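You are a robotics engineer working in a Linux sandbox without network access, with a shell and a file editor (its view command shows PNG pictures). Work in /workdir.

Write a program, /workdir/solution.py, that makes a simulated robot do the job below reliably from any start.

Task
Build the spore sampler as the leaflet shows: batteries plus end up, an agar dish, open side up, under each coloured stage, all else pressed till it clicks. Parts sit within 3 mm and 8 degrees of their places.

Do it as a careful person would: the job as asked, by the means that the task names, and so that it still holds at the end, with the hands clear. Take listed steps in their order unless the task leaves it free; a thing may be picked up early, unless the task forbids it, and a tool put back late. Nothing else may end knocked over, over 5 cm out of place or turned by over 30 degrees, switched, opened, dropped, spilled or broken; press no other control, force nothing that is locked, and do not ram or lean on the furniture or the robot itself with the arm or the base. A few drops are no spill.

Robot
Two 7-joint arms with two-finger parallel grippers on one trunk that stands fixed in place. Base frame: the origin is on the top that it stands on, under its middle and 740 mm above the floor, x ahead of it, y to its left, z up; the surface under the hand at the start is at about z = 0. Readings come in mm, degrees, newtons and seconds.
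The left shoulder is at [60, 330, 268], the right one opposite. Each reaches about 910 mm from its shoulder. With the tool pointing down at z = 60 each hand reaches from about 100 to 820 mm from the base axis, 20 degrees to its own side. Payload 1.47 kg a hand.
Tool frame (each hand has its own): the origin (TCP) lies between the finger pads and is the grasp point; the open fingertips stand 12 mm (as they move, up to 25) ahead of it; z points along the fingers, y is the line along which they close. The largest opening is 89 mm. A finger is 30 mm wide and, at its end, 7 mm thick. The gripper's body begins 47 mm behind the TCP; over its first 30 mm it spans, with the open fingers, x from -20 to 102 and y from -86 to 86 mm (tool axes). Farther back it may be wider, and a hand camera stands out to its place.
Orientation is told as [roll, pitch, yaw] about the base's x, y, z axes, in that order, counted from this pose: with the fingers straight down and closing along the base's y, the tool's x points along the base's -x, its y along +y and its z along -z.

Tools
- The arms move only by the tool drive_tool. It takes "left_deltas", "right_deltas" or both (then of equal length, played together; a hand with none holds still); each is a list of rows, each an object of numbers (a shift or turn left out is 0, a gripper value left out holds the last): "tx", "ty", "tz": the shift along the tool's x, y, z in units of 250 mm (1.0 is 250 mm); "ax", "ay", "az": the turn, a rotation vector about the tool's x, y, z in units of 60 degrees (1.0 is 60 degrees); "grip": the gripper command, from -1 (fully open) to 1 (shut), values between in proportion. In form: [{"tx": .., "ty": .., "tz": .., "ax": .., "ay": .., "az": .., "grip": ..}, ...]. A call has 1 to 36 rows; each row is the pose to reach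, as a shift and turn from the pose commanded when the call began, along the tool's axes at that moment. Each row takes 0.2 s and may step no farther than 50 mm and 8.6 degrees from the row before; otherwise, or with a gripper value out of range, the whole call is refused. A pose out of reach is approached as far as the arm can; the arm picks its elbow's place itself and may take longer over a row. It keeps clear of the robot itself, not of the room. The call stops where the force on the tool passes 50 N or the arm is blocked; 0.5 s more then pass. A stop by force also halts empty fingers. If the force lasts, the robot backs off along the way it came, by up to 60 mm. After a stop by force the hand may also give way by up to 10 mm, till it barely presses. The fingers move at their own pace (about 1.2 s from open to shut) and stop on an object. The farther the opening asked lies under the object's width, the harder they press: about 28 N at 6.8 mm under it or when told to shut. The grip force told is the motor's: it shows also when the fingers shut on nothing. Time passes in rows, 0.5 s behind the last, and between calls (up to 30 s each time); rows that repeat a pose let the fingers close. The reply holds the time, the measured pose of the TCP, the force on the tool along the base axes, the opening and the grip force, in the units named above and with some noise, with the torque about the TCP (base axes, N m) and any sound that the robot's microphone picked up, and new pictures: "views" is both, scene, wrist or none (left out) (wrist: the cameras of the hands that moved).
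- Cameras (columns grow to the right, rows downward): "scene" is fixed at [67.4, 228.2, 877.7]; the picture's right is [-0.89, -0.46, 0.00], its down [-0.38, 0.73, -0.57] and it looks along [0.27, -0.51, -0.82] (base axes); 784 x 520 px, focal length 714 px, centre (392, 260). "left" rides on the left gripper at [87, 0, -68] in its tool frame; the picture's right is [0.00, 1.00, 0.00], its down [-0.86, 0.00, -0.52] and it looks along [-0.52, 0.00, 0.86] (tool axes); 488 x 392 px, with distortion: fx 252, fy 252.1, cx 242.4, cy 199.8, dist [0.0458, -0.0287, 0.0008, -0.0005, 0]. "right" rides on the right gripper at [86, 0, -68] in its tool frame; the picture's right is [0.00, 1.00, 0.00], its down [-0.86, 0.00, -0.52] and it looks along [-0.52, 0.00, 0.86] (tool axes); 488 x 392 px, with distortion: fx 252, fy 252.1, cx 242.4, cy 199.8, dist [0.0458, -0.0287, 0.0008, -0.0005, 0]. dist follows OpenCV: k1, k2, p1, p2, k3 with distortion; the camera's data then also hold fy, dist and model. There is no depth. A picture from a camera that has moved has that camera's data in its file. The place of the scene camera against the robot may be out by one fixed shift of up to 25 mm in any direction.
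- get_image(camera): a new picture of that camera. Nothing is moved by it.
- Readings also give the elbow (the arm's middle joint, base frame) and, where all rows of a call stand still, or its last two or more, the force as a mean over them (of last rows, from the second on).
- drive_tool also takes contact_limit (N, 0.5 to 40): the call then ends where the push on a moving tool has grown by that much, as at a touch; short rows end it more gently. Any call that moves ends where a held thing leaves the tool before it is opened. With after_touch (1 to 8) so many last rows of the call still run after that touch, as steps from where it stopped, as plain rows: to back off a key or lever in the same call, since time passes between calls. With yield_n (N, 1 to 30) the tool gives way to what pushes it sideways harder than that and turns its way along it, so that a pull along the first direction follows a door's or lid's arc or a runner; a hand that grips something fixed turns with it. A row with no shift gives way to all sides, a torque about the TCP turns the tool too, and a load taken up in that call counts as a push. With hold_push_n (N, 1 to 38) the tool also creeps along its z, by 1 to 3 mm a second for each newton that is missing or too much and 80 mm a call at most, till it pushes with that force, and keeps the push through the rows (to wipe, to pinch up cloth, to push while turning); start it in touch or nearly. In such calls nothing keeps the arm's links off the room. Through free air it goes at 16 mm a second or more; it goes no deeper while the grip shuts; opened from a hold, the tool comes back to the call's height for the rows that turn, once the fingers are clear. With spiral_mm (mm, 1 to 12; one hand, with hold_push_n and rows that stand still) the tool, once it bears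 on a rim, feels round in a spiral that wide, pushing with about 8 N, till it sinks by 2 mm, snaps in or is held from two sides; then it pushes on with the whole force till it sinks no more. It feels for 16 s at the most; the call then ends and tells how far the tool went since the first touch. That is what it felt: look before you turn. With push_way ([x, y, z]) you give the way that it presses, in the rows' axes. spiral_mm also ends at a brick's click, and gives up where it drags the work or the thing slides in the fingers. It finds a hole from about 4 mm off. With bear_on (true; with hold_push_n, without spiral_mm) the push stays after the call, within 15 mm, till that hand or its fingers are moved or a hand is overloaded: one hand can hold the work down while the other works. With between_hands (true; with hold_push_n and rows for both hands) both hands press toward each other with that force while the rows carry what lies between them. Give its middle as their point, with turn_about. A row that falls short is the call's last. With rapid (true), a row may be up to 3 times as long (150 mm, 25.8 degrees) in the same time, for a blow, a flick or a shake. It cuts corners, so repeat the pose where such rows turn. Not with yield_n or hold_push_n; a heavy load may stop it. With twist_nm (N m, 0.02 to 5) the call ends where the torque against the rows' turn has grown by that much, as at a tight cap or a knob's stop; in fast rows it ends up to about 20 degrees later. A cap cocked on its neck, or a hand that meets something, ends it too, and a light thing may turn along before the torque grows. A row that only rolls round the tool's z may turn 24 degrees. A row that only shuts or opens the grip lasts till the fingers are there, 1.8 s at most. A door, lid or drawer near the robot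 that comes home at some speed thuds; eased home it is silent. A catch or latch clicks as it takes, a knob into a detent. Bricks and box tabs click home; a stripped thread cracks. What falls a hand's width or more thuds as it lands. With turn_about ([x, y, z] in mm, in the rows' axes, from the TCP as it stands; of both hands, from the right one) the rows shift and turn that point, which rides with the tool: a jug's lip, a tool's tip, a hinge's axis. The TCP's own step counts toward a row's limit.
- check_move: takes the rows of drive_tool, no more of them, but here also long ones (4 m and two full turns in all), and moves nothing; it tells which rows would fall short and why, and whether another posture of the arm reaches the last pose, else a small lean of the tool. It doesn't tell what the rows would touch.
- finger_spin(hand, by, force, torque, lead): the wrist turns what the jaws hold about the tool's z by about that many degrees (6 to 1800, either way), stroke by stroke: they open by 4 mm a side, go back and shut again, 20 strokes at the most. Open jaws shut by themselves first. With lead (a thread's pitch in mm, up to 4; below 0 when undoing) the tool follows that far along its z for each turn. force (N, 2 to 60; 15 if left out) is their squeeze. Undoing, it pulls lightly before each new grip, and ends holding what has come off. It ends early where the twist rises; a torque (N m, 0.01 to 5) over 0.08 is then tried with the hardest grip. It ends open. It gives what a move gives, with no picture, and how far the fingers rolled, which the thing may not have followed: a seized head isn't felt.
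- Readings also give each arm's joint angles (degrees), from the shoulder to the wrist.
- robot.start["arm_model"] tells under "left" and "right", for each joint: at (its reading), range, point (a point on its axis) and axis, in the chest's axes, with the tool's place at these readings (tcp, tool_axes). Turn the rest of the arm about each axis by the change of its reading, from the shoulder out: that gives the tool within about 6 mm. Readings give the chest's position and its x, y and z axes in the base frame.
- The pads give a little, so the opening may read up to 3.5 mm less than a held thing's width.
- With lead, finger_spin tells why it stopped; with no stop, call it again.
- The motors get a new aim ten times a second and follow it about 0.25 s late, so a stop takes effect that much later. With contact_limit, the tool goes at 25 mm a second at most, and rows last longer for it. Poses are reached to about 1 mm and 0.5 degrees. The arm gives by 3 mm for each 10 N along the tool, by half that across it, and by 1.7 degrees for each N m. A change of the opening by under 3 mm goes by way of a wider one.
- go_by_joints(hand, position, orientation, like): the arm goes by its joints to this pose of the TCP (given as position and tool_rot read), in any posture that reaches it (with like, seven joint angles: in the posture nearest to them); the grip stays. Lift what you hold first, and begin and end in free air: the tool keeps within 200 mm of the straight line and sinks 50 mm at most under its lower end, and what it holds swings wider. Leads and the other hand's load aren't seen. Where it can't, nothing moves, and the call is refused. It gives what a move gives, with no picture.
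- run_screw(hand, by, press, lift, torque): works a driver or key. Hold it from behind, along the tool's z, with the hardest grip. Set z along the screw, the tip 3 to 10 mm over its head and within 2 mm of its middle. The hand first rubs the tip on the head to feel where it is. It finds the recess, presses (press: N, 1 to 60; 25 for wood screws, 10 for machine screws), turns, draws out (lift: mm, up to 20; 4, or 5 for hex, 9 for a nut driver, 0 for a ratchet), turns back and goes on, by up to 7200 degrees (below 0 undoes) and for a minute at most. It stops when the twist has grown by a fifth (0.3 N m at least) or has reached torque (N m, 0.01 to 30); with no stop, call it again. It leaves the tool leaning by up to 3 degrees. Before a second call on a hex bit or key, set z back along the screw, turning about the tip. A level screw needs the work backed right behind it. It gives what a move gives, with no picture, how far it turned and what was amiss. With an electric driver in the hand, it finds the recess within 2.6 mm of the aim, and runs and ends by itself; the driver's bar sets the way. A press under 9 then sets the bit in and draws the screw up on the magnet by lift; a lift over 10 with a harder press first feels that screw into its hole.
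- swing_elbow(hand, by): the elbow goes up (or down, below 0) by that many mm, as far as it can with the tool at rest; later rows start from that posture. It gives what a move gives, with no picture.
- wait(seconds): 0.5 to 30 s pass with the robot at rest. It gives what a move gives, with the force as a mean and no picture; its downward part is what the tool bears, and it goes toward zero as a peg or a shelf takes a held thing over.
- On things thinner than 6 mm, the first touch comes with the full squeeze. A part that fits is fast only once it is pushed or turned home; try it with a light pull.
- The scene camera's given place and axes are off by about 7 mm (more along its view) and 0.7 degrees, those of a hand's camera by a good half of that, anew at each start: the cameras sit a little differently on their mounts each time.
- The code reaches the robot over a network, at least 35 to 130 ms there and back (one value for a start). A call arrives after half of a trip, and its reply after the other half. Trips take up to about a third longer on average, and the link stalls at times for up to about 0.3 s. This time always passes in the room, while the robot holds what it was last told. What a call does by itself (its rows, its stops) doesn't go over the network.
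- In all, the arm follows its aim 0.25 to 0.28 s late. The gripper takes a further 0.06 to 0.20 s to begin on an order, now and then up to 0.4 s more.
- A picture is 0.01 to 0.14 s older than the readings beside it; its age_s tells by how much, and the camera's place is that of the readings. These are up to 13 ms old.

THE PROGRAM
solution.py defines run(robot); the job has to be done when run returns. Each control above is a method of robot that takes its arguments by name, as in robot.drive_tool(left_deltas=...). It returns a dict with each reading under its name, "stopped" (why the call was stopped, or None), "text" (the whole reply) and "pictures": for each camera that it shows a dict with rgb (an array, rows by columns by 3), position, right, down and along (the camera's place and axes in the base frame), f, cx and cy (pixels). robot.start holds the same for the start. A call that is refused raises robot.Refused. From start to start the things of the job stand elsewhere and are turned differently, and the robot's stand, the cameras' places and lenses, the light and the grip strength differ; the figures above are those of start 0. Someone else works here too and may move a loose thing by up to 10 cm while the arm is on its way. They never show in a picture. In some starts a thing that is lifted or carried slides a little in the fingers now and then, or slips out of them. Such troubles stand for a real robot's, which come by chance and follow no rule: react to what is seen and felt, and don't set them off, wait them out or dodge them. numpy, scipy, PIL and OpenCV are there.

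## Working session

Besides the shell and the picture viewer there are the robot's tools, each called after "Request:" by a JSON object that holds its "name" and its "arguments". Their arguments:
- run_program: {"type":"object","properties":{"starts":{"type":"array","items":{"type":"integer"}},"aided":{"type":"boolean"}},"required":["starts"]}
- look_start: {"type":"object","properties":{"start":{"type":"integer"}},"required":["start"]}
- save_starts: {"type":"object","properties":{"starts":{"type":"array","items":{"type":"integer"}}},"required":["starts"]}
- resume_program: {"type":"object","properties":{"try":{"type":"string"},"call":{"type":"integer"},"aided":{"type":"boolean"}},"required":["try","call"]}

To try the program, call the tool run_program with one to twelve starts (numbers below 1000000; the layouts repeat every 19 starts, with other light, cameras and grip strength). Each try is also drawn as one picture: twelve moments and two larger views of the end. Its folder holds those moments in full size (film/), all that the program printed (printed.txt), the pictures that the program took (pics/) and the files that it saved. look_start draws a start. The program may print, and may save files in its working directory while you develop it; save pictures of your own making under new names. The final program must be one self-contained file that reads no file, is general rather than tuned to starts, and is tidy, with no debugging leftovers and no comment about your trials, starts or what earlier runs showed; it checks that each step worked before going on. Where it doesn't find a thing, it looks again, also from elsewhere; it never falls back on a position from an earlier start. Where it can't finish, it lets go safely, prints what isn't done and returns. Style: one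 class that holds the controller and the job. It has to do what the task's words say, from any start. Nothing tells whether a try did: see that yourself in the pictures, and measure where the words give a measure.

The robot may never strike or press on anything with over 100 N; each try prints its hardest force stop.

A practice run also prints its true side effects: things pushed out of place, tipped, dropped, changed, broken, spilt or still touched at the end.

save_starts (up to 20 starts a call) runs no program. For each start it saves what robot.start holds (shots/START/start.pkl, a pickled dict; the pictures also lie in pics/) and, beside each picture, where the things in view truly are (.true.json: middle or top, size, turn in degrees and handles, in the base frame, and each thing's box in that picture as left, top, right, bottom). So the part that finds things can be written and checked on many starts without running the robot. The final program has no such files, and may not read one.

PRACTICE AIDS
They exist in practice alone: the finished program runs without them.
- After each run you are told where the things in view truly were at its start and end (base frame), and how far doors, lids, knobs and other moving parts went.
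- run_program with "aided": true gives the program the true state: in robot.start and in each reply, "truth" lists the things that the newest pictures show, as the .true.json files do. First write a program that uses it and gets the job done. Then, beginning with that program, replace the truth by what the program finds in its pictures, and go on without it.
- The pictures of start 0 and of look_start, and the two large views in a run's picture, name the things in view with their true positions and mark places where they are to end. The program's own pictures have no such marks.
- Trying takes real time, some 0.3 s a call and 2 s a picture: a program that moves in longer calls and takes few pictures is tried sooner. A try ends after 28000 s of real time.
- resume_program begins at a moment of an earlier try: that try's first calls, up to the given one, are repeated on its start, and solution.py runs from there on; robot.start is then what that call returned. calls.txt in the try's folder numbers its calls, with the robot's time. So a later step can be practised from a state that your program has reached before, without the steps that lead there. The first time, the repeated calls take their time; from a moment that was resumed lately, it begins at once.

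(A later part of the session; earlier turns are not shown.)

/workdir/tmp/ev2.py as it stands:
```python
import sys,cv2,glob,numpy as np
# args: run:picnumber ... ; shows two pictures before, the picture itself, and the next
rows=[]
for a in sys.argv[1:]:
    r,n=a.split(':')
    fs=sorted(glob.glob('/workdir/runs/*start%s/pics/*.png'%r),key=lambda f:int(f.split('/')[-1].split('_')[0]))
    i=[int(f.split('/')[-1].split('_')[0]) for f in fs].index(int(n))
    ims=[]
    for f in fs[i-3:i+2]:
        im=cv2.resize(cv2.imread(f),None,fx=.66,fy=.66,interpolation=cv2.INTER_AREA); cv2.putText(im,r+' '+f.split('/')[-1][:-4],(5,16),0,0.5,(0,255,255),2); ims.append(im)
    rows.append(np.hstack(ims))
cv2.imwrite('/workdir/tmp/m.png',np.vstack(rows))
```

View /workdir/tmp/m.png

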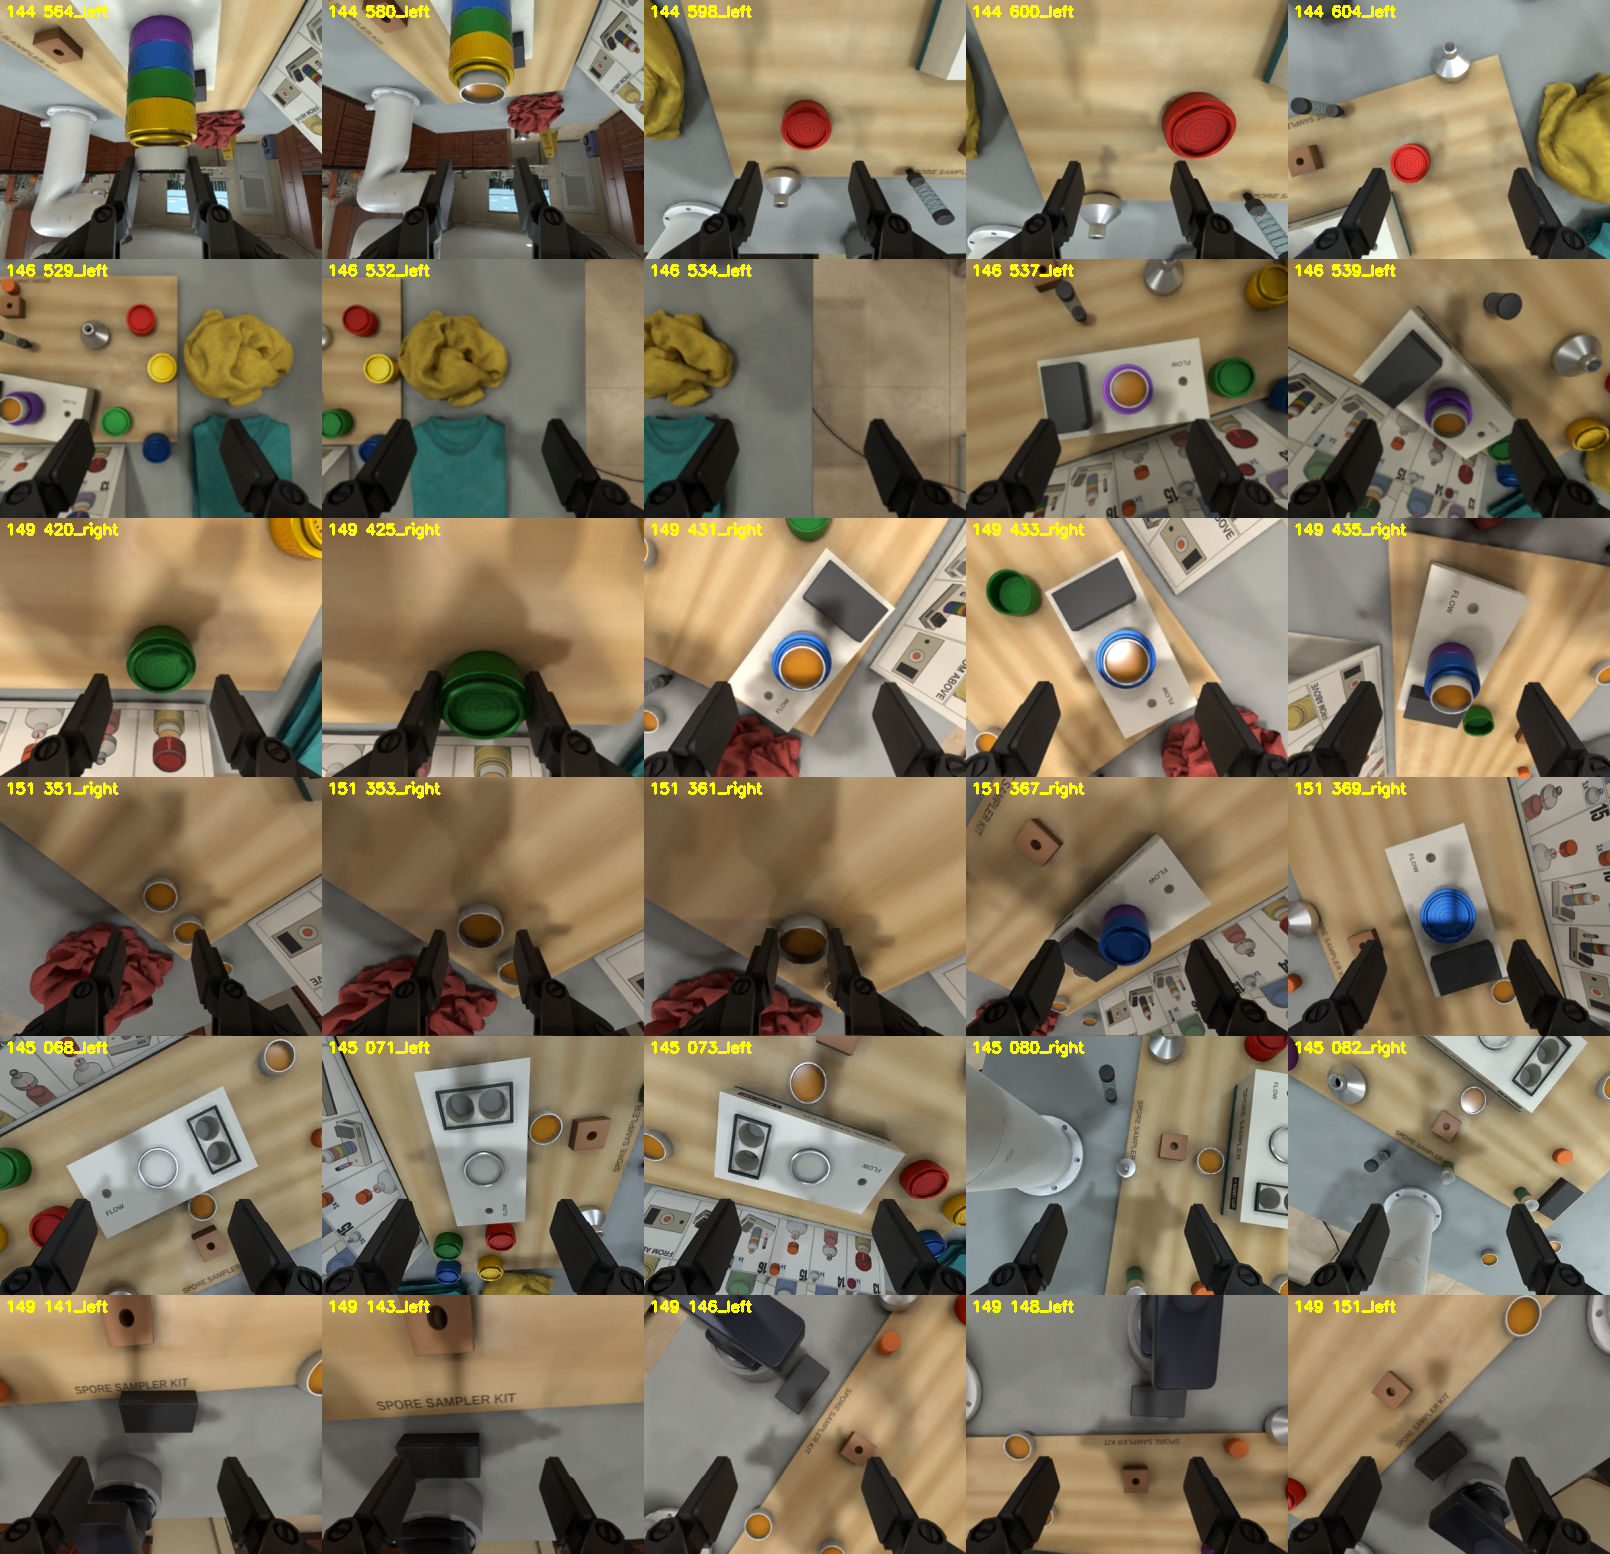

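```bash
cd /workdir; python3 tmp/ev2.py 143:120 144:333 146:310 147:373 148:196 150:123; cp tmp/m.png tmp/m1.png; python3 tmp/ev2.py 151:281 153:235 145:202 153:501 146:465 146:547; cp tmp/m.png tmp/m2.png
```

```text
(no output)
```

View /workdir/tmp/m1.png

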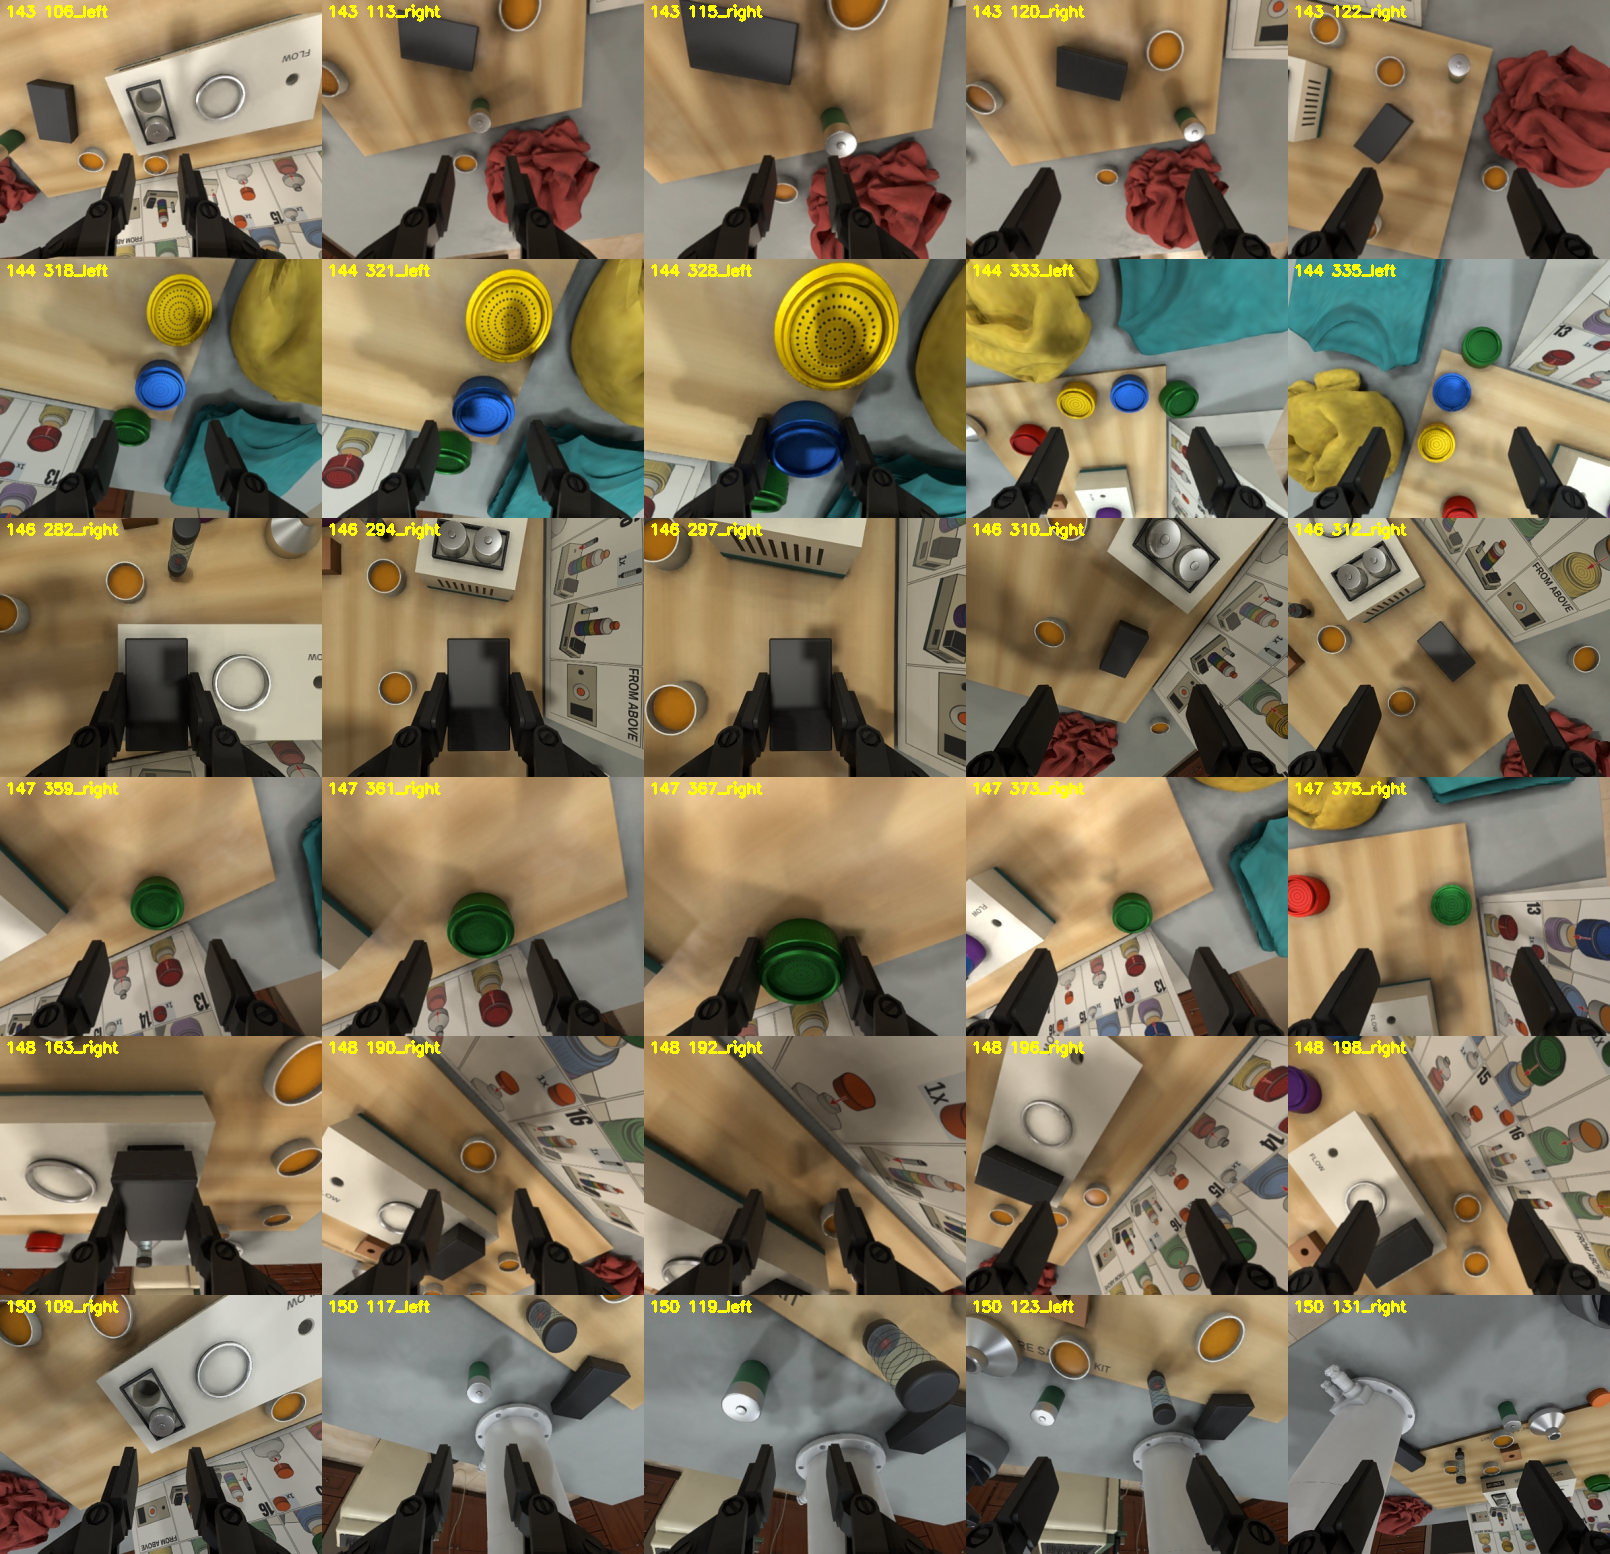

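View /workdir/tmp/m2.png

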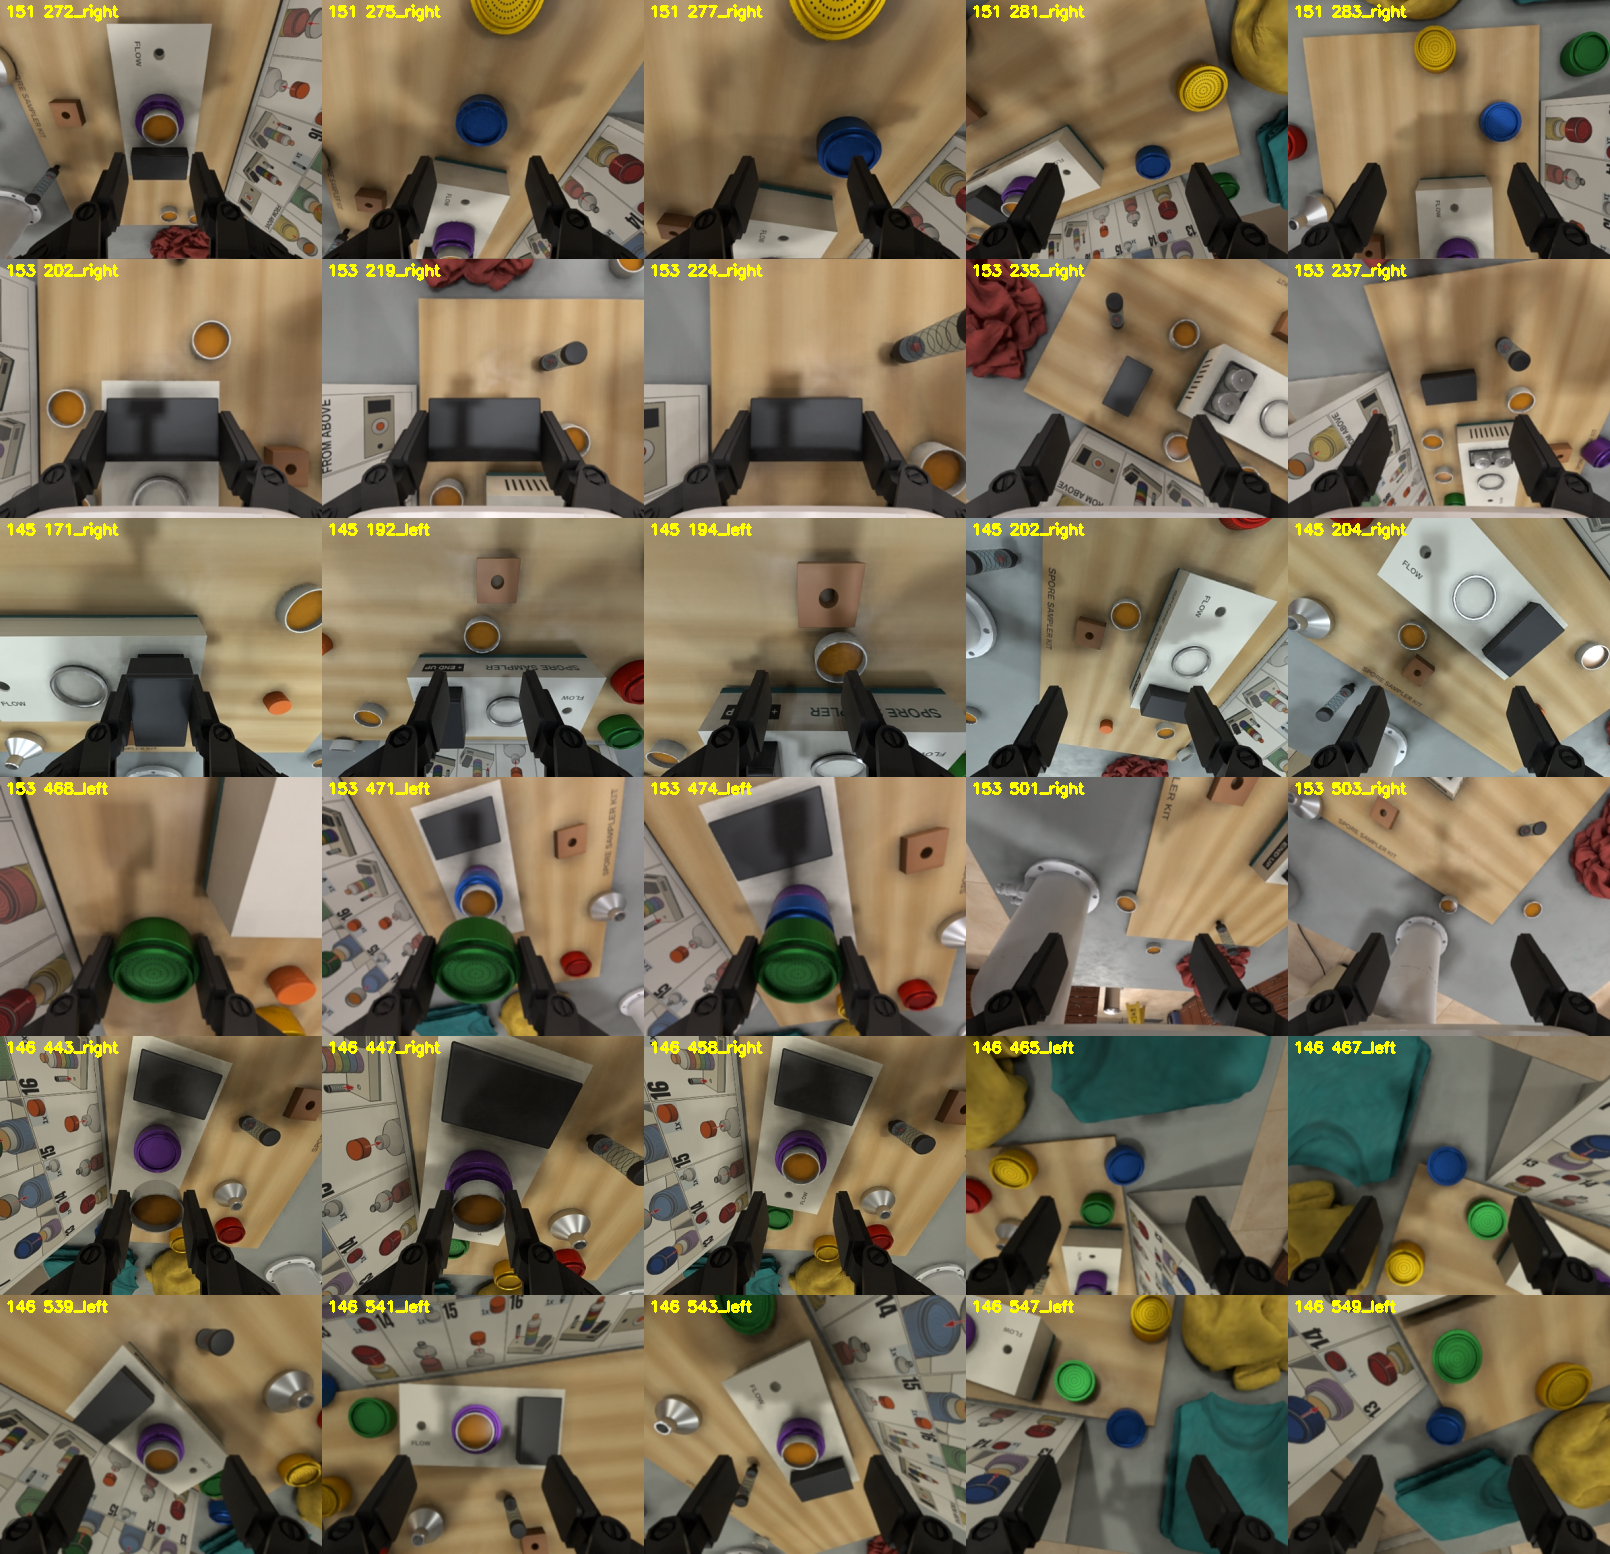

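```bash
cd /workdir; ls runs/054_start153/pics/*.png | sed 's/.*\///;s/.png//' | awk -F_ '$1>130 && $1<300' | tr '\n' ' '; echo; ls runs/054_start146/pics/*.png | sed 's/.*\///;s/.png//' | awk -F_ '$1>150 && $1<380' | tr '\n' ' '; echo; python3 - <<'E'
import cv2,glob,numpy as np
ims=[]
for r,a,b in (('153',136,203),('146',225,283)):
    fs=[f for f in sorted(glob.glob('runs/054_start%s/pics/*.png'%r)) if a<=int(f.split('/')[-1][:3])<=b]
    for f in fs:
        im=cv2.resize(cv2.imread(f),None,fx=.66,fy=.66,interpolation=cv2.INTER_AREA); cv2.putText(im,r+' '+f.split('/')[-1][:-4],(5,16),0,0.5,(0,255,255),2); ims.append(im)
    while len(ims)%5: ims.append(ims[0]*0)
cv2.imwrite('tmp/m.png',np.vstack([np.hstack(ims[i:i+5]) for i in range(0,len(ims),5)]))
E
```

```text
134_right 137_right 140_right 142_right 144_right 147_right 150_right 157_right 162_right 166_right 178_right 182_right 198_right 202_right 219_right 224_right 235_right 237_right 240_right 242_right 245_right 247_right 255_right 258_right 262_right 277_right 279_right 286_right 291_right 295_right 
159_left 161_left 166_left 170_left 173_left 186_left 193_right 195_right 202_right 208_right 212_right 225_right 228_right 230_right 238_right 241_right 245_right 261_right 265_right 278_right 282_right 294_right 297_right 310_right 312_right 314_right 316_right 319_right 321_right 329_right 332_right 336_right 362_right 364_right 370_right 373_right 375_right 
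```

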